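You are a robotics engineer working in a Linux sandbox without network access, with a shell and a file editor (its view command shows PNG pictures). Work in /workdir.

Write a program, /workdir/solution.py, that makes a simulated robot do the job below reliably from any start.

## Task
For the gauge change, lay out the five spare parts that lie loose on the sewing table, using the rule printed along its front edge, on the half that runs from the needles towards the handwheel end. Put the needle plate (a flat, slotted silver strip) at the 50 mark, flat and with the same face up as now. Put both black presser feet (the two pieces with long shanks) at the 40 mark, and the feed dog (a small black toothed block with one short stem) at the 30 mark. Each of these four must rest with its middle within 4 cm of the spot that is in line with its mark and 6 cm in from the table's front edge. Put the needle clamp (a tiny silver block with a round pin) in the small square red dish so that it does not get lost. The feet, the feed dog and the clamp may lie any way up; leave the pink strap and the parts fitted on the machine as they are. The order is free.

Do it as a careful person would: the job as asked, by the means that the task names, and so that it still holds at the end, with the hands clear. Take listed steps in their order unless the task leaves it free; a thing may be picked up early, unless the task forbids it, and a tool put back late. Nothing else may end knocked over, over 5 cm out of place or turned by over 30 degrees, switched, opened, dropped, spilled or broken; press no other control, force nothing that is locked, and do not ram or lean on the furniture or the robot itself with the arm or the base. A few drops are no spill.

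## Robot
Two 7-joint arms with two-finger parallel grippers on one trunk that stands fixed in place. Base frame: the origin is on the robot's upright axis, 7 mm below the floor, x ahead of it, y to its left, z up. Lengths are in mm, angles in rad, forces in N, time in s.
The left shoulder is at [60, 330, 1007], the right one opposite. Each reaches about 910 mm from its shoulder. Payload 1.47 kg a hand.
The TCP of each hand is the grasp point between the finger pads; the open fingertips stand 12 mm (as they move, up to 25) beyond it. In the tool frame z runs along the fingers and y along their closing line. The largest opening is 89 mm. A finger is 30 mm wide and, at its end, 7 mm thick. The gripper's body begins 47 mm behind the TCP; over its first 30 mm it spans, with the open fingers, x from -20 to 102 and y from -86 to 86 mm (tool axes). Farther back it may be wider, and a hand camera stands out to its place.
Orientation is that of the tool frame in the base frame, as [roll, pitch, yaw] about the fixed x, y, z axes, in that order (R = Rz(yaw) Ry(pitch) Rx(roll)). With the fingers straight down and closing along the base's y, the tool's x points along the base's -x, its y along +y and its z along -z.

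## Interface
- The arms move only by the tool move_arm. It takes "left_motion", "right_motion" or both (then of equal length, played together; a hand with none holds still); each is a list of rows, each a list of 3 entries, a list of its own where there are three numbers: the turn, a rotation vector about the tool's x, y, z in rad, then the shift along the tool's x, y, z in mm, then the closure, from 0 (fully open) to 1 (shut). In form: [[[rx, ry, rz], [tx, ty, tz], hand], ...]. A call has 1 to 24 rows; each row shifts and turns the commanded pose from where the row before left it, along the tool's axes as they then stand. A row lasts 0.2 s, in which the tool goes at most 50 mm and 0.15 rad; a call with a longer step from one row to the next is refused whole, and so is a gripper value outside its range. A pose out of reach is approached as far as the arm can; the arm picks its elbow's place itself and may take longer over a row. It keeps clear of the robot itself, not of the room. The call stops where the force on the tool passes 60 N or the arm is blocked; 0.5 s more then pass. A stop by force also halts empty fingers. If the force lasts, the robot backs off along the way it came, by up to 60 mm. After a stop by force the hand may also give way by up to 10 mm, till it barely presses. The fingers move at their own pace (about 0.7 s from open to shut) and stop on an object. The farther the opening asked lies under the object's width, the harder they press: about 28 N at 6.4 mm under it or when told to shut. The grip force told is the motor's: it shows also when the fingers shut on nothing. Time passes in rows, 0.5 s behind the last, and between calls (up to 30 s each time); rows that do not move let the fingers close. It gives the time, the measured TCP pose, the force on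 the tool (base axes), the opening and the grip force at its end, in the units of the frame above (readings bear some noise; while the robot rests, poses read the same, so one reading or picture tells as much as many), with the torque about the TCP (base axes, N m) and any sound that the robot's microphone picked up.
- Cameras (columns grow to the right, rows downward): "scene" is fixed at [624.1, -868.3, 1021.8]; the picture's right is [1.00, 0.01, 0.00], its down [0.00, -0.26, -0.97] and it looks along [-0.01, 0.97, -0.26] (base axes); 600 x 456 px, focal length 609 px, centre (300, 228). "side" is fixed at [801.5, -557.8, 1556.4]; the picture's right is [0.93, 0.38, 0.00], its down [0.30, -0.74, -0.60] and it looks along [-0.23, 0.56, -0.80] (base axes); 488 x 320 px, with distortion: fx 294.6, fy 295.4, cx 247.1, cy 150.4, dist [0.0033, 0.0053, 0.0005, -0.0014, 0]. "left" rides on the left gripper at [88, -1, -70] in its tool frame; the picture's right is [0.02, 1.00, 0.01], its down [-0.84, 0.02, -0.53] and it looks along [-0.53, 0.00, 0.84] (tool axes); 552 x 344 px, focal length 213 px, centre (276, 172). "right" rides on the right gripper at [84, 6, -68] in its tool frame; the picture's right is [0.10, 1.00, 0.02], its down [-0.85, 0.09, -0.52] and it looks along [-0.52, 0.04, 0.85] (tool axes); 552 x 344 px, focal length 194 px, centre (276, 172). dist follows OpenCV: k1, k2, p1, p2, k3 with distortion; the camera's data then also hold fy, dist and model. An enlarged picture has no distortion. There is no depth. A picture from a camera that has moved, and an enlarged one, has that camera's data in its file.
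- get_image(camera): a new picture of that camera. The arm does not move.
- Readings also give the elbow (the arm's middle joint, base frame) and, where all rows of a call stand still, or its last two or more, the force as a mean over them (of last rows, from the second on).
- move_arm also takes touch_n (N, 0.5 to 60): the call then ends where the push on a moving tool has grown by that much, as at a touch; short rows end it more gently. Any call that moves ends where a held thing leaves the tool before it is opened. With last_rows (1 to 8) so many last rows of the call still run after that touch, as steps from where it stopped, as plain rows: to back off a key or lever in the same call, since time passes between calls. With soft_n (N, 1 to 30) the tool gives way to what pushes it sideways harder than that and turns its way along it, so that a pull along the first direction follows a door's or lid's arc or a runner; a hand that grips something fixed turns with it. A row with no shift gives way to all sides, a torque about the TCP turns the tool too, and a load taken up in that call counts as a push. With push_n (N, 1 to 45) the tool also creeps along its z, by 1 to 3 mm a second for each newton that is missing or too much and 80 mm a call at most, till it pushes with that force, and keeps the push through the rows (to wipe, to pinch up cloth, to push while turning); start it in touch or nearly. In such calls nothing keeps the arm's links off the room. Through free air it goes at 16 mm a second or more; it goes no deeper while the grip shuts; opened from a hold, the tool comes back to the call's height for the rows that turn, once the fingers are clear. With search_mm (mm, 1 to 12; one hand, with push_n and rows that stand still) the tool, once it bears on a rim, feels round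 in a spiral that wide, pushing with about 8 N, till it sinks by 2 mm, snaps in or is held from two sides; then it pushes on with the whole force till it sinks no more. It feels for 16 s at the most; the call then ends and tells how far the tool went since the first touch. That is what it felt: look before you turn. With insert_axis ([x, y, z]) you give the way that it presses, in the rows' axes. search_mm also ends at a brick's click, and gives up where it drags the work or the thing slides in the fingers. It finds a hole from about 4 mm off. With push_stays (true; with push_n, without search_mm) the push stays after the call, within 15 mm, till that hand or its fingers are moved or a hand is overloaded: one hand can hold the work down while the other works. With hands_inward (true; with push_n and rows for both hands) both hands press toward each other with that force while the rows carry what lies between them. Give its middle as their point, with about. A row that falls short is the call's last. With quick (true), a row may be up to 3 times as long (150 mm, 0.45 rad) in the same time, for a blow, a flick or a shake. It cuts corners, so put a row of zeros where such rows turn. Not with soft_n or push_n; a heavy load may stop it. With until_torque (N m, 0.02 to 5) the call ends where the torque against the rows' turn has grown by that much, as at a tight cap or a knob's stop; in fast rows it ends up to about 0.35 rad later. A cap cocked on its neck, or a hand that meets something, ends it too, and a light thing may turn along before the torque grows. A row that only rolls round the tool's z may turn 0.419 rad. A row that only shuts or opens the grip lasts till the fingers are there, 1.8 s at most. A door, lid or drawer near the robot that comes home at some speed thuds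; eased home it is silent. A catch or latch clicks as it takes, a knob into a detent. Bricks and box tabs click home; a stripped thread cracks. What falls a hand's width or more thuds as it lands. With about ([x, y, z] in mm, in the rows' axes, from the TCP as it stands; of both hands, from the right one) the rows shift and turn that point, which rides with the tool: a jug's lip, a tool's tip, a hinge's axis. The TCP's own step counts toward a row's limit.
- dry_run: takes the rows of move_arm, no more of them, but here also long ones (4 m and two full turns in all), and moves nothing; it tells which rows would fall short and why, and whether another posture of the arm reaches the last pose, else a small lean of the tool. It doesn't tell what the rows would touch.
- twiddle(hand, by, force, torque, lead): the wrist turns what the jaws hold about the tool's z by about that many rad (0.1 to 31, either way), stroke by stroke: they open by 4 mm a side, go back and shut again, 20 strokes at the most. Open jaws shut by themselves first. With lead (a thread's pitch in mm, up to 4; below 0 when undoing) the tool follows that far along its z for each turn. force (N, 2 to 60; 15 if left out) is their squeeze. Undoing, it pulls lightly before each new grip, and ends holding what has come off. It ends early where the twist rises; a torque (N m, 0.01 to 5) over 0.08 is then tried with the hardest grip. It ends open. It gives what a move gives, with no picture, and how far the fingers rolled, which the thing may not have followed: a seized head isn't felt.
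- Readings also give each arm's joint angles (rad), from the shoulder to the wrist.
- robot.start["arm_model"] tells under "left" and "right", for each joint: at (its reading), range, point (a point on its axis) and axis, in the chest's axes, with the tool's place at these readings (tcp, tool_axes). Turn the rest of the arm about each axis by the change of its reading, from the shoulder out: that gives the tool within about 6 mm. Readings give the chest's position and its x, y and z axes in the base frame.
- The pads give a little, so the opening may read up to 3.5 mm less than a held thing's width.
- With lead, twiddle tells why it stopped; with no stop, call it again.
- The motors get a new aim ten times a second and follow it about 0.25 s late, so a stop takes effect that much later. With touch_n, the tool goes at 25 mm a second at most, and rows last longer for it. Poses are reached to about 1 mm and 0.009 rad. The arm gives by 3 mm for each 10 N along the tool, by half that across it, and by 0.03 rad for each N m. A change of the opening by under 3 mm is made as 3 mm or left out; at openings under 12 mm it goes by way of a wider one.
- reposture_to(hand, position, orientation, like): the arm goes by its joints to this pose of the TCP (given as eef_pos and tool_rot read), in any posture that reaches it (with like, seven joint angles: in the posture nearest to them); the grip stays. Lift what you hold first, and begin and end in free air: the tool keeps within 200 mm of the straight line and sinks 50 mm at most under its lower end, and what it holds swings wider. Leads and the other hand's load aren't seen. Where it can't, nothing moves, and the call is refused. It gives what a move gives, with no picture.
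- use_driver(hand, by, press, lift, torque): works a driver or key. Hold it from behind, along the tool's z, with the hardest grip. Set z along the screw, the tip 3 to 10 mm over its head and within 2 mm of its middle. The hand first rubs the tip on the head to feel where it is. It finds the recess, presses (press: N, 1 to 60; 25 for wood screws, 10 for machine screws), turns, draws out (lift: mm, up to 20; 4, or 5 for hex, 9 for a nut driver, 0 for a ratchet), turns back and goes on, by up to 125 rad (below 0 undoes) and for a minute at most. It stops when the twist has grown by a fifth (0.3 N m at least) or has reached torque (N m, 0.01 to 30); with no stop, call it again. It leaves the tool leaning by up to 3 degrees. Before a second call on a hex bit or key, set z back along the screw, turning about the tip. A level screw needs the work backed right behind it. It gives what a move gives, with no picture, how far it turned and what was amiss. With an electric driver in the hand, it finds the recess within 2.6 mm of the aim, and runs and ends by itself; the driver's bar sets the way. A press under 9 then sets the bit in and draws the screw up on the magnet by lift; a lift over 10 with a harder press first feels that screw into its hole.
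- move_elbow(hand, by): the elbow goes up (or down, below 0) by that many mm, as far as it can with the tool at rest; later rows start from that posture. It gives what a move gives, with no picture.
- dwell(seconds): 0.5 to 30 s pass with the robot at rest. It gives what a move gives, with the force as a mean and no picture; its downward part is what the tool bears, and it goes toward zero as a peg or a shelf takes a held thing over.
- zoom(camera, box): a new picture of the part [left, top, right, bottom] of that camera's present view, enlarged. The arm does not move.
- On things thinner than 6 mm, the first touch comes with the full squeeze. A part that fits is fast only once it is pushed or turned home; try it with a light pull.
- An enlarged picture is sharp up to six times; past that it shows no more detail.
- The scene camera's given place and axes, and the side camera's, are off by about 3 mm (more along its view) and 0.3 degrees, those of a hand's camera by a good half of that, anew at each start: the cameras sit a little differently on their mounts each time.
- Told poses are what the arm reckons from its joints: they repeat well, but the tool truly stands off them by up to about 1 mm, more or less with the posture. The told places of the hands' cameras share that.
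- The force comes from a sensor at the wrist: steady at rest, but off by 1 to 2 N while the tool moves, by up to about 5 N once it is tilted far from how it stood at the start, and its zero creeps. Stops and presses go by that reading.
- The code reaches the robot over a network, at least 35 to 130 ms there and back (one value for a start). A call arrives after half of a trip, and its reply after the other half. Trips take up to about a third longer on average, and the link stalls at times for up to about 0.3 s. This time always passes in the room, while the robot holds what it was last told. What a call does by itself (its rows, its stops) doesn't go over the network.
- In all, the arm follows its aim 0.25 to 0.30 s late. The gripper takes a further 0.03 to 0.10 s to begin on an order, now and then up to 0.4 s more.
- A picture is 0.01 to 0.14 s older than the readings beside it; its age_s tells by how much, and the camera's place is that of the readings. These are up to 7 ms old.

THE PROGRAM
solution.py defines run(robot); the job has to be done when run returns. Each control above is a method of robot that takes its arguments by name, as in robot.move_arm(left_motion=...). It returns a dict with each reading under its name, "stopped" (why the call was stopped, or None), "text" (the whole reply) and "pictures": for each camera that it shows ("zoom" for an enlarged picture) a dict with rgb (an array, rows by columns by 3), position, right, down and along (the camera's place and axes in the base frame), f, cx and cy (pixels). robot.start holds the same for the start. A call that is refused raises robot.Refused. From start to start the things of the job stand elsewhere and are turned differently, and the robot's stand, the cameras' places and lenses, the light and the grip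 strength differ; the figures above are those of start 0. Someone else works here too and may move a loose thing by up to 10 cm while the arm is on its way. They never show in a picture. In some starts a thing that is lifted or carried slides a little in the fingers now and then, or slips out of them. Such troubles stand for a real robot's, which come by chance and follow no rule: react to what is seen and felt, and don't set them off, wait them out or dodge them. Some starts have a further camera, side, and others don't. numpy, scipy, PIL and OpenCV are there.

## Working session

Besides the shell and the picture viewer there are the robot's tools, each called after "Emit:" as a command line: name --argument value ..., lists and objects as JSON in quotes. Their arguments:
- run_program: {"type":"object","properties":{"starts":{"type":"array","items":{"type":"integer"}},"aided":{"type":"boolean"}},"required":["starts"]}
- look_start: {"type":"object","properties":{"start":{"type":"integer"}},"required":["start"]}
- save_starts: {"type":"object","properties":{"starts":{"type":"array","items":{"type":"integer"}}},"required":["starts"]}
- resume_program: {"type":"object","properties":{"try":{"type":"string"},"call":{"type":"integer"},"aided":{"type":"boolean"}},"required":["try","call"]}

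Start 0 reads:
clock: 0.0
left_eef_pos: [440.3, 142.5, 1004.7]
left_tool_rot: [3.141, 0.0, 3.14]
left_wrist_force: [0.0, 0.0, 0.0]
left_wrist_torque: [0.0, 0.0, 0.0]
left_finger_gap: 88.8
left_finger_force: 0.1
left_joint angles: [0.822, -0.187, -0.339, 2.121, -0.066, 1.197, -2.628]
left_elbow: [69.0, 345.9, 1303.9]
right_eef_pos: [459.6, -272.3, 976.8]
right_tool_rot: [-3.141, 0.0, 3.14]
right_wrist_force: [0.0, 0.0, 0.0]
right_wrist_torque: [0.0, 0.0, 0.0]
right_finger_gap: 88.8
right_finger_force: 0.0
right_joint angles: [1.449, -0.593, -1.105, 2.218, -0.553, 1.267, -2.534]
right_elbow: [88.8, -479.1, 1262.9]
chest position: [-0.2, 0.1, 1007.2]
chest axes: [[1.0, -0.0005, 0.0], [0.0005, 1.0, 0.0], [0.0, 0.0, 1.0]]
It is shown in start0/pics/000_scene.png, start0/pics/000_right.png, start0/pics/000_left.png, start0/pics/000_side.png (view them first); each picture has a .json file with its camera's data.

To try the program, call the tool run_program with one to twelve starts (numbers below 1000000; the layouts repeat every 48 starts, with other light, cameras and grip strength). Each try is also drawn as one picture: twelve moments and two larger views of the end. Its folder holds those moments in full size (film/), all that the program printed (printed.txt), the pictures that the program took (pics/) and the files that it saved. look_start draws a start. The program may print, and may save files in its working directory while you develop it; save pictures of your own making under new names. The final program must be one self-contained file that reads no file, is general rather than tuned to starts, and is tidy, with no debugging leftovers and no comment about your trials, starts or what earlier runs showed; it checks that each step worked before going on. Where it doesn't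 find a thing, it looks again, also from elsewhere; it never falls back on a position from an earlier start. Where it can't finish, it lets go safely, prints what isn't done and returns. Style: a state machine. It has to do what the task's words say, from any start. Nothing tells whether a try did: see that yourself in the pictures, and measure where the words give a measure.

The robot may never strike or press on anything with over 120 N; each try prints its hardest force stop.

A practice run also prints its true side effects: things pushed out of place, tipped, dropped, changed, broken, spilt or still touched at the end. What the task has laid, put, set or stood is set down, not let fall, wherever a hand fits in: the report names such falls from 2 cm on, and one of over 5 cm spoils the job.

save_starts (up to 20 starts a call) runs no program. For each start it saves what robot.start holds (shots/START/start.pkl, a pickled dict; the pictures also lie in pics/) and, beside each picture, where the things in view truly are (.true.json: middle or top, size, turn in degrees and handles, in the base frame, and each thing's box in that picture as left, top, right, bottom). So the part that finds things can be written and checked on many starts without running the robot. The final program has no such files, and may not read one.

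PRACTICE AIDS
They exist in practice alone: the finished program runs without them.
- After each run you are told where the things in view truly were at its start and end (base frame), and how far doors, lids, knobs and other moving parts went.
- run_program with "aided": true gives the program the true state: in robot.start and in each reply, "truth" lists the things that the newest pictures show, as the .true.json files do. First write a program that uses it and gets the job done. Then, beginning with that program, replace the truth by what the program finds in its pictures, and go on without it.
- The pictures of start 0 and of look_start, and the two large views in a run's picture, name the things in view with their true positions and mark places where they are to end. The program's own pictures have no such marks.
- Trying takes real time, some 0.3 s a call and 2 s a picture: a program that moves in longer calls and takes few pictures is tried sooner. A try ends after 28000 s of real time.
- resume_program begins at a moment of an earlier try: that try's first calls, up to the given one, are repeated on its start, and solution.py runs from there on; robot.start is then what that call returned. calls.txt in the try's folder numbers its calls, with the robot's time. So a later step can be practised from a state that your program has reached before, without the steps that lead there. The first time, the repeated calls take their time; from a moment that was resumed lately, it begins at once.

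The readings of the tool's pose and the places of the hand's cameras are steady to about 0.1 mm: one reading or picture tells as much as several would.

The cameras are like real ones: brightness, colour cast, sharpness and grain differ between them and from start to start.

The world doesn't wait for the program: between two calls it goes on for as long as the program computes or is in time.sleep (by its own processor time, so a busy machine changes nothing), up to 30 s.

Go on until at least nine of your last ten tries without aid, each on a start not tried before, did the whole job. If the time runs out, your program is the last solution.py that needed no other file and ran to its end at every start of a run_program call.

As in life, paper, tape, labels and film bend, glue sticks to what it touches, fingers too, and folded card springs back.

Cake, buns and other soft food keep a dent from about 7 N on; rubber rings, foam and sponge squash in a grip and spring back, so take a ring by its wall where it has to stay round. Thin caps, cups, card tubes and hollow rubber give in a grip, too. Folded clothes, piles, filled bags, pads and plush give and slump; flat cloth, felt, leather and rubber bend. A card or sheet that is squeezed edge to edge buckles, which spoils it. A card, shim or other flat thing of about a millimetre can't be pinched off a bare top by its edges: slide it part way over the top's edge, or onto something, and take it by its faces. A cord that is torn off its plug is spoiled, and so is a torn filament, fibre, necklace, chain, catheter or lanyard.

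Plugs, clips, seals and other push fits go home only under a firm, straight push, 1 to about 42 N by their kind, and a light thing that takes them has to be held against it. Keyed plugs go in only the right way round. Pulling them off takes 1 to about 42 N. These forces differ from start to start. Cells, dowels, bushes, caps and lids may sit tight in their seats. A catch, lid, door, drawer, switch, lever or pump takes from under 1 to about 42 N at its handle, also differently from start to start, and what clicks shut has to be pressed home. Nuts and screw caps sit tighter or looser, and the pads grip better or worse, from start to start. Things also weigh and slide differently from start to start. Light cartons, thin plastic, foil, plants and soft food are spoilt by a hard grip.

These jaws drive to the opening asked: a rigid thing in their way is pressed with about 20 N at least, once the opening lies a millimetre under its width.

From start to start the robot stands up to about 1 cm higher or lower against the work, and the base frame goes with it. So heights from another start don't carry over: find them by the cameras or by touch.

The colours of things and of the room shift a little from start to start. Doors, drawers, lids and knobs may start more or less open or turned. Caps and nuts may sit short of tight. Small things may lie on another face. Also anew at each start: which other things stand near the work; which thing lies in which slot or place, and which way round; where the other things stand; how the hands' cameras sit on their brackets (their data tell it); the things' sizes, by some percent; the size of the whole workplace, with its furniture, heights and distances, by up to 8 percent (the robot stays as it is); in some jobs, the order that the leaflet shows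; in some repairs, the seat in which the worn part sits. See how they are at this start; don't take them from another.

```bash
cd /workdir; ls -laR . | head -50; cat start0/pics/*.json; nproc; python3 -V; python3 -c "import cv2, scipy, numpy; print(cv2.__version__, scipy.__version__, numpy.__version__)"; pip list 2>/dev/null
```

```text
.:
total 16
drwxr-xr-x  4 agent agent 4096 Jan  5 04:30 .
drwxr-xr-x 22 root  root  4096 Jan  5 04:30 ..
drwxr-xr-x  2 agent agent 4096 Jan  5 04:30 pics
drwxr-xr-x  3 agent agent 4096 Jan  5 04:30 start0

./pics:
total 8
drwxr-xr-x 2 agent agent 4096 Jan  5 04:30 .
drwxr-xr-x 4 agent agent 4096 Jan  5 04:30 ..

./start0:
total 12
drwxr-xr-x 3 agent agent 4096 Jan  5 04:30 .
drwxr-xr-x 4 agent agent 4096 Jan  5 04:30 ..
drwxr-xr-x 2 agent agent 4096 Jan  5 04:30 pics

./start0/pics:
total 1196
drwxr-xr-x 2 agent agent   4096 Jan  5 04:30 .
drwxr-xr-x 3 agent agent   4096 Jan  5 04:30 ..
-rw-r--r-- 1 agent agent    197 Jan  1  1970 000_left.json
-rw-r--r-- 1 agent agent 298170 Jan  1  1970 000_left.png
-rw-r--r-- 1 agent agent    197 Jan  1  1970 000_right.json
-rw-r--r-- 1 agent agent 225137 Jan  1  1970 000_right.png
-rw-r--r-- 1 agent agent    195 Jan  1  1970 000_scene.json
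-rw-r--r-- 1 agent agent 404014 Jan  1  1970 000_scene.png
-rw-r--r-- 1 agent agent    272 Jan  1  1970 000_side.json
-rw-r--r-- 1 agent agent 269519 Jan  1  1970 000_side.png
{"position": [352.2, 141.3, 1074.1], "right": [-0.0159, 0.9998, -0.0091], "down": [0.8449, 0.0183, 0.5345], "along": [0.5346, 0.0008, -0.8451], "f": 213.4, "cx": 276.0, "cy": 172.0, "age_s": 0.015}{"position": [377.2, -265.7, 1045.1], "right": [-0.0964, 0.9952, -0.0174], "down": [0.8502, 0.0915, 0.5184], "along": [0.5174, 0.0352, -0.855], "f": 193.7, "cx": 276.0, "cy": 172.0, "age_s": 0.029}{"position": [624.1, -868.3, 1021.8], "right": [0.9999, 0.0117, 0.0], "down": [0.003, -0.2567, -0.9665], "along": [-0.0113, 0.9664, -0.2567], "f": 609.2, "cx": 300.0, "cy": 228.0, "age_s": 0.094}{"position": [801.5, -557.8, 1556.4], "right": [0.9259, 0.3778, 0.0], "down": [0.3022, -0.7405, -0.6003], "along": [-0.2268, 0.5558, -0.7998], "f": 294.6, "cx": 247.1, "cy": 150.4, "fy": 295.4, "dist": [0.0033, 0.0053, 0.0005, -0.0014, 0], "model": "radial", "age_s": 0.1}2
Python 3.13.15
4.12.0 1.16.1 2.3.5
```

View /workdir/start0/pics/000_scene.png

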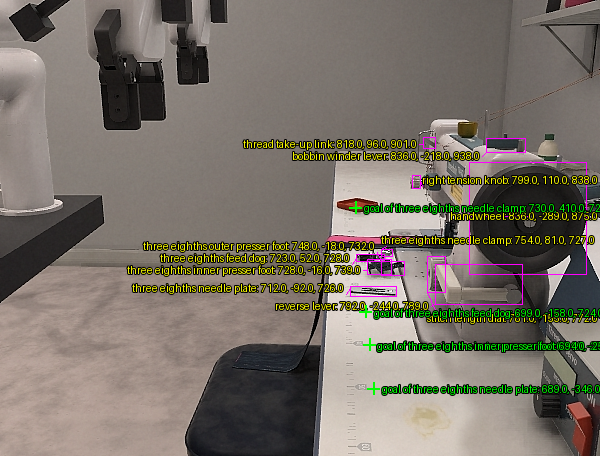

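View /workdir/start0/pics/000_right.png

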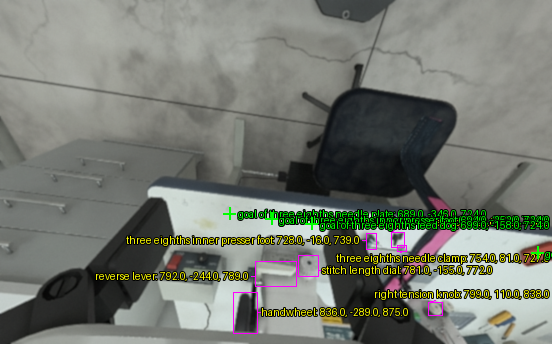

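View /workdir/start0/pics/000_left.png

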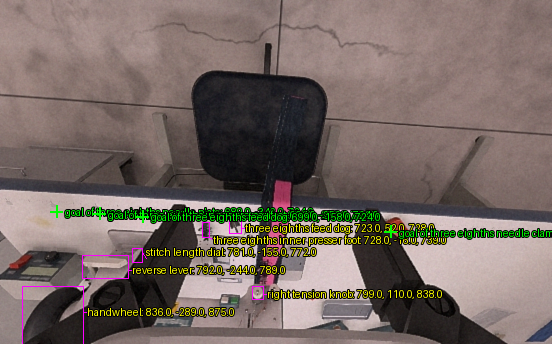

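View /workdir/start0/pics/000_side.png

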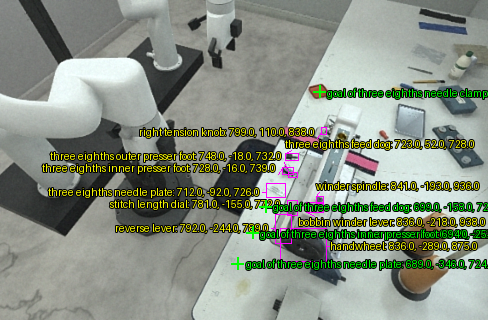

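Emit:
save_starts --starts '[0,1,2,3,4,5,6,7,8,9,10,11,12,13,14,15,16,17,18,19]'

```text
shots/0: start.pkl, pics/000_scene.true.json, pics/000_right.true.json, pics/000_left.true.json, pics/000_side.true.json
shots/1: start.pkl, pics/000_scene.true.json, pics/000_right.true.json, pics/000_left.true.json, pics/000_side.true.json
shots/2: start.pkl, pics/000_scene.true.json, pics/000_right.true.json, pics/000_left.true.json, pics/000_side.true.json
shots/3: start.pkl, pics/000_scene.true.json, pics/000_right.true.json, pics/000_left.true.json, pics/000_side.true.json
shots/4: start.pkl, pics/000_scene.true.json, pics/000_right.true.json, pics/000_left.true.json, pics/000_side.true.json
shots/5: start.pkl, pics/000_scene.true.json, pics/000_right.true.json, pics/000_left.true.json, pics/000_side.true.json
shots/6: start.pkl, pics/000_scene.true.json, pics/000_right.true.json, pics/000_left.true.json, pics/000_side.true.json
shots/7: start.pkl, pics/000_scene.true.json, pics/000_right.true.json, pics/000_left.true.json, pics/000_side.true.json
shots/8: start.pkl, pics/000_scene.true.json, pics/000_right.true.json, pics/000_left.true.json, pics/000_side.true.json
shots/9: start.pkl, pics/000_scene.true.json, pics/000_right.true.json, pics/000_left.true.json, pics/000_side.true.json
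shots/10: start.pkl, pics/000_scene.true.json, pics/000_right.true.json, pics/000_left.true.json, pics/000_side.true.json
shots/11: start.pkl, pics/000_scene.true.json, pics/000_right.true.json, pics/000_left.true.json, pics/000_side.true.json
shots/12: start.pkl, pics/000_scene.true.json, pics/000_right.true.json, pics/000_left.true.json, pics/000_side.true.json
shots/13: start.pkl, pics/000_scene.true.json, pics/000_right.true.json, pics/000_left.true.json, pics/000_side.true.json
shots/14: start.pkl, pics/000_scene.true.json, pics/000_right.true.json, pics/000_left.true.json, pics/000_side.true.json
shots/15: start.pkl, pics/000_scene.true.json, pics/000_right.true.json, pics/000_left.true.json, pics/000_side.true.json
shots/16: start.pkl, pics/000_scene.true.json, pics/000_right.true.json, pics/000_left.true.json, pics/000_side.true.json
shots/17: start.pkl, pics/000_scene.true.json, pics/000_right.true.json, pics/000_left.true.json, pics/000_side.true.json
shots/18: start.pkl, pics/000_scene.true.json, pics/000_right.true.json, pics/000_left.true.json, pics/000_side.true.json
shots/19: start.pkl, pics/000_scene.true.json, pics/000_right.true.json, pics/000_left.true.json, pics/000_side.true.json
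```

```bash
cd /workdir; ls -R shots | head -40; cat shots/0/pics/*scene*.true.json
```

```text
shots:
0
1
10
11
12
13
14
15
16
17
18
19
2
3
4
5
6
7
8
9

shots/0:
pics
start.pkl

shots/0/pics:
000_left.json
000_left.png
000_left.true.json
000_right.json
000_right.png
000_right.true.json
000_scene.json
000_scene.png
000_scene.true.json
000_side.json
000_side.png
000_side.true.json

{"time_s": 0.0, "things": [{"name": "three eighths needle plate", "centre": [712.0, -92.0, 726.0], "size": [19.0, 61.0, 3.0], "yaw": 81.0, "tilt": 0, "foot_top_z": [724.0, 727.0], "box": [350, 286, 396, 296]}, {"name": "50 cm mark of the table rule", "top": [689.0, -346.0, 724.0], "size": [68.0, 79.0], "yaw": -93.0}, {"name": "three eighths outer presser foot", "centre": [748.0, -18.0, 732.0], "size": [15.0, 14.0, 35.0], "yaw": -91.0, "tilt": 76, "foot_top_z": [721.0, 743.0], "box": [381, 261, 404, 275]}, {"name": "40 cm mark of the table rule", "top": [694.0, -252.0, 724.0], "size": [68.0, 79.0], "yaw": -93.0}, {"name": "three eighths inner presser foot", "centre": [728.0, -16.0, 739.0], "size": [12.0, 21.0, 33.0], "yaw": -95.0, "tilt": 75, "foot_top_z": [724.0, 753.0], "box": [367, 259, 391, 274]}, {"name": "three eighths feed dog", "centre": [723.0, 52.0, 728.0], "size": [11.0, 42.0, 23.0], "yaw": -86.0, "tilt": 80, "foot_top_z": [720.0, 736.0], "box": [356, 254, 384, 261]}, {"name": "30 cm mark of the table rule", "top": [699.0, -158.0, 724.0], "size": [68.0, 79.0], "yaw": -93.0}, {"name": "three eighths needle clamp", "centre": [754.0, 81.0, 727.0], "size": [17.0, 6.0, 22.0], "yaw": -27.0, "tilt": 90, "foot_top_z": [724.0, 731.0], "box": [381, 249, 392, 256]}, {"name": "screw dish", "top": [730.0, 410.0, 728.0], "size": [64.0, 64.0], "yaw": -49.0}, {"name": "bobbin winder lever", "centre":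 [836.0, -218.0, 938.0], "handles": [[820.0, -217.0, 939.0]], "moves": "turns", "axis": [0.0, 0.0, -1.0], "pivot": [849.0, -218.0, 938.0], "now": 0.0, "shut_open": [0.0, 25.0], "box": [486, 138, 525, 152]}, {"name": "reverse lever", "centre": [792.0, -244.0, 789.0], "handles": [[779.0, -223.0, 790.0]], "moves": "turns", "axis": [-0.05, -1.0, 0.0], "pivot": [837.0, -269.0, 788.0], "now": -0.0, "shut_open": [0.0, 24.0], "box": [435, 264, 522, 304]}, {"name": "handwheel", "centre": [836.0, -289.0, 875.0], "handles": [[836.0, -292.0, 875.0]], "moves": "turns", "axis": [-0.05, -1.0, 0.0], "pivot": [836.0, -288.0, 875.0], "now": 0.0, "shut_open": [0.0, 360.0], "box": [469, 162, 586, 274]}, {"name": "winder spindle", "centre": [841.0, -193.0, 936.0], "moves": "turns", "axis": [0.0, 0.0, 1.0], "pivot": [841.0, -193.0, 934.0], "now": 0.0, "shut_open": [0.0, 360.0]}, {"name": "thread take-up link", "centre": [818.0, 96.0, 901.0], "moves": "turns", "axis": [-0.05, -1.0, 0.0], "pivot": [839.0, 95.0, 891.0], "now": 0.0, "shut_open": [0.0, 52.0], "box": [423, 137, 435, 148]}, {"name": "right tension knob", "centre": [799.0, 110.0, 838.0], "handles": [[799.0, 110.0, 838.0]], "moves": "turns", "axis": [1.0, -0.05, 0.0], "pivot": [799.0, 110.0, 838.0], "now": 0.0, "shut_open": [-120.0, 120.0], "box": [412, 175, 420, 188]}, {"name": "stitch length dial", "centre": [781.0, -155.0, 772.0], "handles": [[780.0, -155.0, 773.0]], "moves": "turns", "axis": [-1.0, 0.05, 0.0], "pivot": [781.0, -155.0, 772.0], "now": 0.0, "shut_open": [-192.0, 135.0], "box": [427, 256, 445, 292]}]}
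```

Emit:
save_starts --starts '[20,21,22,23,24,25,26,27,28,29,30,31,32,33,34,35]'

```text
shots/20: start.pkl, pics/000_scene.true.json, pics/000_right.true.json, pics/000_left.true.json, pics/000_side.true.json
shots/21: start.pkl, pics/000_scene.true.json, pics/000_right.true.json, pics/000_left.true.json, pics/000_side.true.json
shots/22: start.pkl, pics/000_scene.true.json, pics/000_right.true.json, pics/000_left.true.json, pics/000_side.true.json
shots/23: start.pkl, pics/000_scene.true.json, pics/000_right.true.json, pics/000_left.true.json, pics/000_side.true.json
shots/24: start.pkl, pics/000_scene.true.json, pics/000_right.true.json, pics/000_left.true.json, pics/000_side.true.json
shots/25: start.pkl, pics/000_scene.true.json, pics/000_right.true.json, pics/000_left.true.json, pics/000_side.true.json
shots/26: start.pkl, pics/000_scene.true.json, pics/000_right.true.json, pics/000_left.true.json, pics/000_side.true.json
shots/27: start.pkl, pics/000_scene.true.json, pics/000_right.true.json, pics/000_left.true.json, pics/000_side.true.json
shots/28: start.pkl, pics/000_scene.true.json, pics/000_right.true.json, pics/000_left.true.json, pics/000_side.true.json
shots/29: start.pkl, pics/000_scene.true.json, pics/000_right.true.json, pics/000_left.true.json, pics/000_side.true.json
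shots/30: start.pkl, pics/000_scene.true.json, pics/000_right.true.json, pics/000_left.true.json, pics/000_side.true.json
shots/31: start.pkl, pics/000_scene.true.json, pics/000_right.true.json, pics/000_left.true.json, pics/000_side.true.json
shots/32: start.pkl, pics/000_scene.true.json, pics/000_right.true.json, pics/000_left.true.json, pics/000_side.true.json
shots/33: start.pkl, pics/000_scene.true.json, pics/000_right.true.json, pics/000_left.true.json, pics/000_side.true.json
shots/34: start.pkl, pics/000_scene.true.json, pics/000_right.true.json, pics/000_left.true.json, pics/000_side.true.json
shots/35: start.pkl, pics/000_scene.true.json, pics/000_right.true.json, pics/000_left.true.json, pics/000_side.true.json
```

```bash
cd /workdir; mkdir -p dev; cat > dev/tab.py <<'E'
import json,glob,pickle,numpy as np
def truth(s):
    d={}
    for f in glob.glob(f'/workdir/shots/{s}/pics/*.true.json'):
        for t in json.load(open(f))['things']:
            d.setdefault(t['name'],t)
    return d
if __name__=='__main__':
  for s in range(20):
    d=truth(s)
    st=pickle.load(open(f'/workdir/shots/{s}/start.pkl','rb'))
    print('---',s,list(st['pictures']),st['left_eef_pos'],st['right_eef_pos'],st['pictures']['scene']['position'])
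    for n,t in d.items():
        if 'three' in n or 'mark' in n or 'dish' in n:
            print('  ',n.replace('three eighths ','')[:14].ljust(14),t.get('centre',t.get('top')),t['size'],t['yaw'],t.get('tilt'),t.get('foot_top_z'))
E
python3 dev/tab.py; python3 -c "
import pickle
s=pickle.load(open('shots/0/start.pkl','rb'))
for k,v in s.items():
    if k!='pictures': print(k,repr(v)[:2500])
print({k:(v if k!='rgb' else v.shape) for k,v in s['pictures']['left'].items()})
"
```

```text
--- 0 ['scene', 'right', 'left', 'side'] [440.3, 142.5, 1004.7] [459.6, -272.3, 976.8] [ 624.1 -868.3 1021.8]
   needle plate   [712.0, -92.0, 726.0] [19.0, 61.0, 3.0] 81.0 0 [724.0, 727.0]
   50 cm mark of  [689.0, -346.0, 724.0] [68.0, 79.0] -93.0 None None
   outer presser  [748.0, -18.0, 732.0] [15.0, 14.0, 35.0] -91.0 76 [721.0, 743.0]
   40 cm mark of  [694.0, -252.0, 724.0] [68.0, 79.0] -93.0 None None
   inner presser  [728.0, -16.0, 739.0] [12.0, 21.0, 33.0] -95.0 75 [724.0, 753.0]
   feed dog       [723.0, 52.0, 728.0] [11.0, 42.0, 23.0] -86.0 80 [720.0, 736.0]
   30 cm mark of  [699.0, -158.0, 724.0] [68.0, 79.0] -93.0 None None
   needle clamp   [754.0, 81.0, 727.0] [17.0, 6.0, 22.0] -27.0 90 [724.0, 731.0]
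   screw dish     [730.0, 410.0, 728.0] [64.0, 64.0] -49.0 None None
--- 1 ['scene', 'right', 'left', 'side'] [448.2, 117.3, 981.0] [533.0, -343.4, 1006.7] [ 833.8  982.4 1085.2]
   needle plate   [676.0, -131.0, 771.0] [21.0, 66.0, 3.0] -128.0 0 [769.0, 772.0]
   50 cm mark of  [637.0, -418.0, 769.0] [74.0, 86.0] -93.0 None None
   outer presser  [703.0, -61.0, 778.0] [16.0, 15.0, 38.0] -92.0 76 [766.0, 789.0]
   40 cm mark of  [643.0, -315.0, 769.0] [74.0, 86.0] -93.0 None None
   inner presser  [682.0, -59.0, 785.0] [13.0, 24.0, 37.0] -95.0 76 [769.0, 801.0]
   feed dog       [677.0, 14.0, 774.0] [12.0, 46.0, 25.0] -86.0 80 [765.0, 782.0]
   30 cm mark of  [649.0, -213.0, 769.0] [74.0, 86.0] -93.0 None None
   needle clamp   [710.0, 46.0, 773.0] [18.0, 7.0, 24.0] -27.0 90 [769.0, 776.0]
   screw dish     [706.0, 488.0, 774.0] [71.0, 71.0] -82.0 None None
--- 2 ['scene', 'right', 'left', 'side'] [449.2, 111.5, 983.7] [546.8, -218.9, 966.2] [  65.4  636.4 1232.4]
   needle plate   [618.0, -86.0, 726.0] [20.0, 62.0, 3.0] 171.0 0 [725.0, 728.0]
   50 cm mark of  [651.0, -356.0, 725.0] [69.0, 81.0] -92.0 None None
   outer presser  [702.0, -21.0, 733.0] [15.0, 14.0, 35.0] -90.0 76 [722.0, 743.0]
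   40 cm mark of  [653.0, -260.0, 725.0] [69.0, 81.0] -92.0 None None
   inner presser  [682.0, -19.0, 739.0] [12.0, 21.0, 34.0] -93.0 75 [725.0, 754.0]
   feed dog       [676.0, 49.0, 729.0] [11.0, 43.0, 23.0] -85.0 80 [721.0, 737.0]
   30 cm mark of  [656.0, -164.0, 725.0] [69.0, 81.0] -92.0 None None
   needle clamp   [706.0, 80.0, 728.0] [17.0, 7.0, 22.0] -26.0 90 [725.0, 731.0]
   screw dish     [838.0, 355.0, 729.0] [67.0, 67.0] 77.0 None None
stopped None
text 'clock: 0.0\nleft_eef_pos: [440.3, 142.5, 1004.7]\nleft_tool_rot: [3.141, 0.0, 3.14]\nleft_wrist_force: [0.0, 0.0, 0.0]\nleft_wrist_torque: [0.0, 0.0, 0.0]\nleft_finger_gap: 88.8\nleft_finger_force: 0.1\nleft_joint angles: [0.822, -0.187, -0.339, 2.121, -0.066, 1.197, -2.628]\nleft_elbow: [69.0, 345.9, 1303.9]\nright_eef_pos: [459.6, -272.3, 976.8]\nright_tool_rot: [-3.141, 0.0, 3.14]\nright_wrist_force: [0.0, 0.0, 0.0]\nright_wrist_torque: [0.0, 0.0, 0.0]\nright_finger_gap: 88.8\nright_finger_force: 0.0\nright_joint angles: [1.449, -0.593, -1.105, 2.218, -0.553, 1.267, -2.534]\nright_elbow: [88.8, -479.1, 1262.9]\nchest position: [-0.2, 0.1, 1007.2]\nchest axes: [[1.0, -0.0005, 0.0], [0.0005, 1.0, 0.0], [0.0, 0.0, 1.0]]'
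clock 0.0
left_eef_pos [440.3, 142.5, 1004.7]
left_tool_rot [3.141, 0.0, 3.14]
left_wrist_force [0.0, 0.0, 0.0]
left_wrist_torque [0.0, 0.0, 0.0]
left_finger_gap 88.8
left_finger_force 0.1
left_joint angles [0.822, -0.187, -0.339, 2.121, -0.066, 1.197, -2.628]
left_elbow [69.0, 345.9, 1303.9]
right_eef_pos [459.6, -272.3, 976.8]
right_tool_rot [-3.141, 0.0, 3.14]
right_wrist_force [0.0, 0.0, 0.0]
right_wrist_torque [0.0, 0.0, 0.0]
right_finger_gap 88.8
right_finger_force 0.0
right_joint angles [1.449, -0.593, -1.105, 2.218, -0.553, 1.267, -2.534]
right_elbow [88.8, -479.1, 1262.9]
chest position [-0.2, 0.1, 1007.2]
chest axes [[1.0, -0.0005, 0.0], [0.0005, 1.0, 0.0], [0.0, 0.0, 1.0]]
arm_model {'left': {'at': [0.82153, -0.18588, -0.33772, 2.1197, -0.06597, 1.19799, -2.62916], 'range': [[-3.05433, 3.05433], [-2.02458, 2.05949], [-3.05433, 3.05433], [-0.05236, 3.15905], [-3.05433, 3.05433], [-1.65806, 3.10669], [-3.05433, 3.05433]], 'point': [[60.0, 330.0, 0.0], [60.0, 330.0, 0.0], [23.1, 369.7, 287.9], [69.0, 345.9, 297.1], [373.9, 179.9, 244.5], [373.9, 179.9, 244.5], [440.2, 142.6, 147.5]], 'axis': [[0.0, 0.0, -1.0], [0.7322, 0.6811, 0.0], [0.1259, -0.1354, -0.9828], [0.469, 0.8811, -0.0613], [-0.8114, 0.4573, 0.364], [0.491, 0.8712, 0.0001], [-0.0003, 0.0, 1.0]], 'slides': [False, False, False, False, False, False, False], 'tcp': [440.2, 142.5, -2.3], 'tool_axes': [[-1.0, 0.0008, -0.0003], [0.0008, 1.0, 0.0], [0.0003, 0.0, -1.0]]}, 'right': {'at': [1.44915, -0.59411, -1.10514, 2.21796, -0.5524, 1.26676, -2.53474], 'range': [[-3.05433, 3.05433], [-2.02458, 2.05949], [-3.05433, 3.05433], [-0.05236, 3.15905], [-3.05433, 3.05433], [-1.65806, 3.10669], [-3.05433, 3.05433]], 'point': [[60.0, -330.0, 0.0], [60.0, -330.0, 0.0], [40.1, -492.8, 242.8], [89.0, -479.1, 256.0], [397.1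, -315.2, 216.6], [397.1, -315.2, 216.6], [459.6, -272.0, 119.6]], 'axis': [[0.0, 0.0, 1.0], [-0.9926, 0.1213, 0.0], [-0.0679, -0.5557, 0.8286], [-0.3559, 0.7894, 0.5002], [0.7845, 0.5432, -0.299], [-0.5694, 0.822, -0.0006], [0.0007, -0.0003, -1.0]], 'slides': [False, False, False, False, False, False, False], 'tcp': [459.7, -272.0, -30.2], 'tool_axes': [[-1.0, 0.001, -0.0007], [0.001, 1.0, -0.0003], [0.0007, -0.0003, -1.0]]}}
{'position': array([ 352.2,  141.3, 1074.1]), 'right': array([-0.0159,  0.9998, -0.0091]), 'down': array([0.8449, 0.0183, 0.5345]), 'along': array([ 5.346e-01,  8.000e-04, -8.451e-01]), 'f': 213.4, 'cx': 276.0, 'cy': 172.0, 'age_s': 0.015, 'rgb': (344, 552, 3)}Traceback (most recent call last):
  File "/workdir/dev/tab.py", line 15, in <module>
    print('  ',n.replace('three eighths ','')[:14].ljust(14),t.get('centre',t.get('top')),t['size'],t['yaw'],t.get('tilt'),t.get('foot_top_z'))
                                                                                          ~^^^^^^^^
KeyError: 'size'
```

```bash
cd /workdir; sed -i "s/t\['size'\],t\['yaw'\]/t.get('size'),t.get('yaw')/; s/range(20)/range(3,14)/" dev/tab.py; python3 dev/tab.py; python3 - <<'E'
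import sys; sys.path.insert(0,'dev')
from tab import *
import collections
c=collections.Counter()
for s in range(36):
    c.update(truth(s).keys())
print(c)
E
```

```text
--- 3 ['scene', 'right', 'left', 'side'] [422.0, 190.1, 1021.6] [331.3, -209.0, 952.9] [ 198.3  787.  1119.5]
   needle plate   [602.0, -58.0, 709.0] [19.0, 59.0, 3.0] -156.0 0 [708.0, 710.0]
   50 cm mark of  [603.0, -337.0, 708.0] [66.0, 77.0] -96.0 None None
   outer presser  [677.0, -20.0, 715.0] [15.0, 13.0, 34.0] -95.0 76 [705.0, 726.0]
   40 cm mark of  [613.0, -246.0, 708.0] [66.0, 77.0] -96.0 None None
   inner presser  [658.0, -18.0, 722.0] [12.0, 21.0, 33.0] -98.0 76 [708.0, 736.0]
   feed dog       [657.0, 49.0, 712.0] [11.0, 41.0, 22.0] -89.0 80 [704.0, 719.0]
   30 cm mark of  [622.0, -154.0, 708.0] [66.0, 77.0] -96.0 None None
   needle clamp   [688.0, 76.0, 711.0] [17.0, 6.0, 21.0] -30.0 90 [708.0, 714.0]
   screw dish     [699.0, 321.0, 711.0] [69.0, 69.0] 129.0 None None
--- 4 ['scene', 'right', 'left', 'side'] [448.6, 113.4, 991.0] [405.1, -223.7, 1040.0] [   7.6 -707.4 1085.2]
   needle plate   [658.0, -113.0, 728.0] [20.0, 61.0, 3.0] -116.0 0 [727.0, 730.0]
   50 cm mark of  [652.0, -401.0, 727.0] [69.0, 80.0] -94.0 None None
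   outer presser  [715.0, -70.0, 735.0] [15.0, 14.0, 35.0] -92.0 76 [724.0, 745.0]
   40 cm mark of  [658.0, -306.0, 727.0] [69.0, 80.0] -94.0 None None
   inner presser  [696.0, -68.0, 741.0] [12.0, 20.0, 35.0] -95.0 75 [727.0, 756.0]
   feed dog       [691.0, 1.0, 731.0] [11.0, 43.0, 23.0] -87.0 80 [723.0, 739.0]
   30 cm mark of  [664.0, -211.0, 727.0] [69.0, 80.0] -94.0 None None
   needle clamp   [723.0, 30.0, 730.0] [17.0, 6.0, 22.0] -28.0 90 [727.0, 733.0]
   screw dish     [726.0, 416.0, 730.0] [70.0, 70.0] -29.0 None None
   presser foot s [691.0, -67.0, 740.0] None None None None
--- 5 ['scene', 'right', 'left', 'side'] [435.4, 156.4, 1026.2] [422.5, -189.1, 1025.0] [ 288.2 -739.8 1050.1]
   needle plate   [689.0, 14.0, 714.0] [20.0, 61.0, 3.0] -117.0 0 [713.0, 716.0]
   50 cm mark of  [759.0, -279.0, 713.0] [68.0, 80.0] -83.0 None None
   outer presser  [761.0, 56.0, 720.0] [15.0, 14.0, 35.0] -82.0 76 [710.0, 731.0]
   40 cm mark of  [748.0, -185.0, 713.0] [68.0, 80.0] -83.0 None None
   inner presser  [742.0, 54.0, 728.0] [12.0, 22.0, 35.0] -85.0 76 [713.0, 742.0]
   feed dog       [725.0, 120.0, 717.0] [11.0, 43.0, 23.0] -76.0 80 [709.0, 725.0]
   30 cm mark of  [737.0, -91.0, 713.0] [68.0, 80.0] -83.0 None None
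   needle clamp   [750.0, 155.0, 716.0] [17.0, 6.0, 22.0] -17.0 90 [713.0, 719.0]
   screw dish     [835.0, 388.0, 716.0] [68.0, 68.0] -22.0 None None
   presser foot s [737.0, 54.0, 726.0] None None None None
--- 6 ['scene', 'right', 'left', 'side'] [476.2, 241.8, 980.3] [483.0, -244.3, 969.7] [ 756.1  866.5 1135.5]
   needle plate   [705.0, -44.0, 704.0] [19.0, 60.0, 3.0] 22.0 0 [702.0, 705.0]
   50 cm mark of  [669.0, -304.0, 702.0] [67.0, 78.0] -92.0 None None
   outer presser  [719.0, 20.0, 710.0] [15.0, 14.0, 34.0] -90.0 76 [699.0, 721.0]
   40 cm mark of  [671.0, -211.0, 702.0] [67.0, 78.0] -92.0 None None
   inner presser  [700.0, 21.0, 717.0] [12.0, 21.0, 34.0] -93.0 75 [702.0, 731.0]
   feed dog       [693.0, 88.0, 706.0] [11.0, 42.0, 22.0] -85.0 80 [699.0, 714.0]
   30 cm mark of  [674.0, -119.0, 702.0] [67.0, 78.0] -92.0 None None
   needle clamp   [723.0, 117.0, 706.0] [17.0, 6.0, 21.0] -26.0 90 [702.0, 709.0]
   screw dish     [817.0, 372.0, 706.0] [65.0, 65.0] 76.0 None None
--- 7 ['scene', 'right', 'left', 'side'] [410.4, 214.8, 1139.2] [372.9, -118.6, 1131.7] [  79.7  987.  1175.7]
   needle plate   [641.0, -45.0, 823.0] [22.0, 70.0, 3.0] -163.0 0 [821.0, 824.0]
   50 cm mark of  [677.0, -347.0, 821.0] [78.0, 91.0] -84.0 None None
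   outer presser  [686.0, 35.0, 830.0] [17.0, 16.0, 40.0] -83.0 76 [817.0, 842.0]
   40 cm mark of  [666.0, -239.0, 821.0] [78.0, 91.0] -84.0 None None
   inner presser  [664.0, 33.0, 838.0] [14.0, 24.0, 39.0] -86.0 75 [821.0, 854.0]
   feed dog       [646.0, 109.0, 826.0] [13.0, 49.0, 26.0] -77.0 80 [817.0, 835.0]
   30 cm mark of  [655.0, -132.0, 821.0] [78.0, 91.0] -84.0 None None
   needle clamp   [676.0, 147.0, 825.0] [19.0, 7.0, 25.0] -18.0 90 [821.0, 828.0]
   screw dish     [595.0, 578.0, 825.0] [79.0, 79.0] -74.0 None None
   presser foot s [659.0, 33.0, 836.0] None None None None
--- 8 ['scene', 'right', 'left', 'side'] [582.0, 189.8, 968.5] [564.1, -261.1, 932.9] [ 738.7 -816.2 1211.7]
   needle plate   [628.0, -107.0, 722.0] [20.0, 62.0, 3.0] 167.0 0 [720.0, 723.0]
   50 cm mark of  [624.0, -368.0, 720.0] [69.0, 81.0] -94.0 None None
   outer presser  [689.0, -35.0, 728.0] [15.0, 14.0, 35.0] -92.0 76 [717.0, 739.0]
   40 cm mark of  [630.0, -272.0, 720.0] [69.0, 81.0] -94.0 None None
   inner presser  [669.0, -33.0, 735.0] [13.0, 22.0, 34.0] -96.0 76 [720.0, 750.0]
   feed dog       [665.0, 36.0, 724.0] [11.0, 43.0, 23.0] -87.0 80 [716.0, 732.0]
   30 cm mark of  [637.0, -176.0, 720.0] [69.0, 81.0] -94.0 None None
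   needle clamp   [696.0, 65.0, 724.0] [17.0, 7.0, 22.0] -28.0 90 [720.0, 727.0]
   screw dish     [699.0, 376.0, 724.0] [71.0, 71.0] 32.0 None None
--- 9 ['scene', 'right', 'left', 'side'] [426.5, 242.3, 1006.5] [440.1, -144.7, 987.3] [ 537.8 -690.8 1200.9]
   needle plate   [701.0, 24.0, 704.0] [19.0, 59.0, 3.0] 62.0 0 [702.0, 705.0]
   50 cm mark of  [726.0, -224.0, 702.0] [66.0, 77.0] -85.0 None None
   outer presser  [741.0, 101.0, 710.0] [15.0, 13.0, 34.0] -84.0 76 [699.0, 720.0]
   40 cm mark of  [719.0, -132.0, 702.0] [66.0, 77.0] -85.0 None None
   inner presser  [721.0, 101.0, 717.0] [12.0, 21.0, 33.0] -87.0 76 [702.0, 731.0]
   feed dog       [708.0, 166.0, 706.0] [11.0, 41.0, 22.0] -79.0 80 [699.0, 714.0]
   30 cm mark of  [711.0, -40.0, 702.0] [66.0, 77.0] -85.0 None None
   needle clamp   [734.0, 198.0, 706.0] [17.0, 6.0, 21.0] -19.0 90 [702.0, 709.0]
   screw dish     [742.0, 551.0, 706.0] [69.0, 69.0] -121.0 None None
   presser foot s [717.0, 101.0, 715.0] None None None None
--- 10 ['scene', 'right', 'left', 'side'] [439.3, 145.7, 998.0] [553.4, -220.6, 929.4] [ 535.  -860.5 1000.1]
   needle plate   [661.0, -96.0, 714.0] [19.0, 60.0, 3.0] -165.0 0 [712.0, 715.0]
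   50 cm mark of  [673.0, -335.0, 712.0] [67.0, 78.0] -93.0 None None
   outer presser  [729.0, -10.0, 720.0] [15.0, 14.0, 34.0] -91.0 76 [709.0, 730.0]
   40 cm mark of  [678.0, -242.0, 712.0] [67.0, 78.0] -93.0 None None
   inner presser  [710.0, -9.0, 726.0] [11.0, 20.0, 34.0] -94.0 75 [712.0, 741.0]
   feed dog       [705.0, 58.0, 716.0] [11.0, 42.0, 22.0] -86.0 80 [709.0, 724.0]
   30 cm mark of  [682.0, -149.0, 712.0] [67.0, 78.0] -93.0 None None
   needle clamp   [734.0, 87.0, 715.0] [17.0, 6.0, 21.0] -27.0 90 [712.0, 719.0]
   screw dish     [747.0, 292.0, 716.0] [63.0, 63.0] -27.0 None None
   presser foot s [706.0, -8.0, 725.0] None None None None
--- 11 ['scene', 'right', 'left', 'side'] [385.9, 68.4, 1069.5] [404.0, -226.4, 1101.9] [ 486.1  900.  1127.7]
   needle plate   [697.0, -169.0, 788.0] [21.0, 67.0, 3.0] 141.0 0 [786.0, 789.0]
   50 cm mark of  [649.0, -445.0, 786.0] [75.0, 87.0] -93.0 None None
   outer presser  [716.0, -85.0, 794.0] [16.0, 15.0, 38.0] -92.0 76 [783.0, 806.0]
   40 cm mark of  [655.0, -342.0, 786.0] [75.0, 87.0] -93.0 None None
   inner presser  [695.0, -83.0, 802.0] [13.0, 22.0, 38.0] -95.0 75 [786.0, 818.0]
   feed dog       [690.0, -8.0, 790.0] [12.0, 47.0, 25.0] -87.0 80 [782.0, 799.0]
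   30 cm mark of  [661.0, -238.0, 786.0] [75.0, 87.0] -93.0 None None
   needle clamp   [723.0, 24.0, 790.0] [19.0, 7.0, 24.0] -27.0 90 [786.0, 793.0]
   screw dish     [810.0, 371.0, 790.0] [71.0, 71.0] -33.0 None None
--- 12 ['scene', 'right', 'left', 'side'] [363.8, 144.4, 1102.6] [522.7, -306.3, 1010.6] [ 406.1 -902.6 1177.7]
   needle plate   [695.0, -127.0, 799.0] [21.0, 67.0, 3.0] -103.0 0 [798.0, 801.0]
   50 cm mark of  [666.0, -406.0, 798.0] [75.0, 88.0] -96.0 None None
   outer presser  [751.0, -47.0, 806.0] [16.0, 15.0, 38.0] -95.0 76 [794.0, 818.0]
   40 cm mark of  [677.0, -302.0, 798.0] [75.0, 88.0] -96.0 None None
   inner presser  [729.0, -44.0, 814.0] [13.0, 22.0, 39.0] -98.0 75 [798.0, 830.0]
   feed dog       [728.0, 31.0, 802.0] [12.0, 47.0, 25.0] -89.0 80 [793.0, 811.0]
   30 cm mark of  [688.0, -198.0, 798.0] [75.0, 88.0] -96.0 None None
   needle clamp   [763.0, 61.0, 801.0] [19.0, 7.0, 24.0] -30.0 90 [798.0, 805.0]
   screw dish     [803.0, 303.0, 802.0] [70.0, 70.0] 146.0 None None
   presser foot s [725.0, -43.0, 812.0] None None None None
--- 13 ['scene', 'right', 'left', 'side'] [457.7, 192.3, 1042.6] [440.4, -142.3, 1046.8] [ 697.3 -790.3 1218.7]
   needle plate   [651.0, 40.0, 790.0] [21.0, 66.0, 3.0] 162.0 0 [788.0, 791.0]
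   50 cm mark of  [726.0, -284.0, 788.0] [74.0, 87.0] -84.0 None None
   outer presser  [735.0, 80.0, 796.0] [16.0, 15.0, 38.0] -83.0 76 [785.0, 808.0]
   40 cm mark of  [716.0, -182.0, 788.0] [74.0, 87.0] -84.0 None None
   inner presser  [714.0, 79.0, 804.0] [13.0, 23.0, 38.0] -86.0 76 [788.0, 820.0]
   feed dog       [697.0, 151.0, 792.0] [12.0, 46.0, 25.0] -77.0 80 [784.0, 801.0]
   30 cm mark of  [706.0, -79.0, 788.0] [74.0, 87.0] -84.0 None None
   needle clamp   [725.0, 188.0, 792.0] [19.0, 7.0, 24.0] -18.0 90 [788.0, 795.0]
   screw dish     [719.0, 395.0, 792.0] [72.0, 72.0] -49.0 None None
   presser foot s [709.0, 79.0, 802.0] None None None None
Counter({'three eighths needle plate': 36, '50 cm mark of the table rule': 36, 'three eighths outer presser foot': 36, '40 cm mark of the table rule': 36, 'three eighths inner presser foot': 36, 'three eighths feed dog': 36, '30 cm mark of the table rule': 36, 'three eighths needle clamp': 36, 'screw dish': 36, 'thread take-up link': 28, 'right tension knob': 27, 'bobbin winder lever': 25, 'left tension knob': 25, 'winder spindle': 23, 'three eighths presser foot sole': 19, 'reverse lever': 18, 'handwheel': 18, 'stitch key': 18, 'lamp key': 18, 'stitch length dial': 15, 'speed knob': 3, 'quarter inch needle clamp': 2, 'denim strap': 2, 'presser bar': 2, 'presser foot lifter': 1, 'quarter inch inner presser foot': 1})
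```

```bash
cd /workdir; cat > dev/mont.py <<'E'
import sys,cv2,numpy as np
def mont(ims,cols,out,scale=1,labels=None):
    ims=[cv2.imread(i) if isinstance(i,str) else i for i in ims]
    ims=[cv2.resize(i,None,fx=scale,fy=scale,interpolation=cv2.INTER_AREA if scale<1 else cv2.INTER_CUBIC) for i in ims]
    h=max(i.shape[0] for i in ims);w=max(i.shape[1] for i in ims)
    rows=(len(ims)+cols-1)//cols
    M=np.zeros((rows*h,cols*w,3),np.uint8)
    for k,i in enumerate(ims):
        if i.ndim==2: i=cv2.cvtColor(i,cv2.COLOR_GRAY2BGR)
        i=i.copy()
        if labels: cv2.putText(i,str(labels[k]),(3,14),0,0.5,(0,255,255),1)
        M[k//cols*h:k//cols*h+i.shape[0],k%cols*w:k%cols*w+i.shape[1]]=i
    cv2.imwrite(out,M)
if __name__=='__main__':
    mont(sys.argv[4:],int(sys.argv[2]),sys.argv[1],float(sys.argv[3]),[a[-22:] for a in sys.argv[4:]])
E
python3 dev/mont.py /tmp/m.png 3 1 shots/{0,1,2,3,4,5}/pics/000_scene.png;python3 dev/mont.py /tmp/m2.png 3 1 shots/{0,1,2}/pics/000_side.png shots/{0,1,2}/pics/000_left.png shots/{0,1,2}/pics/000_right.png
```

```text
(no output)
```

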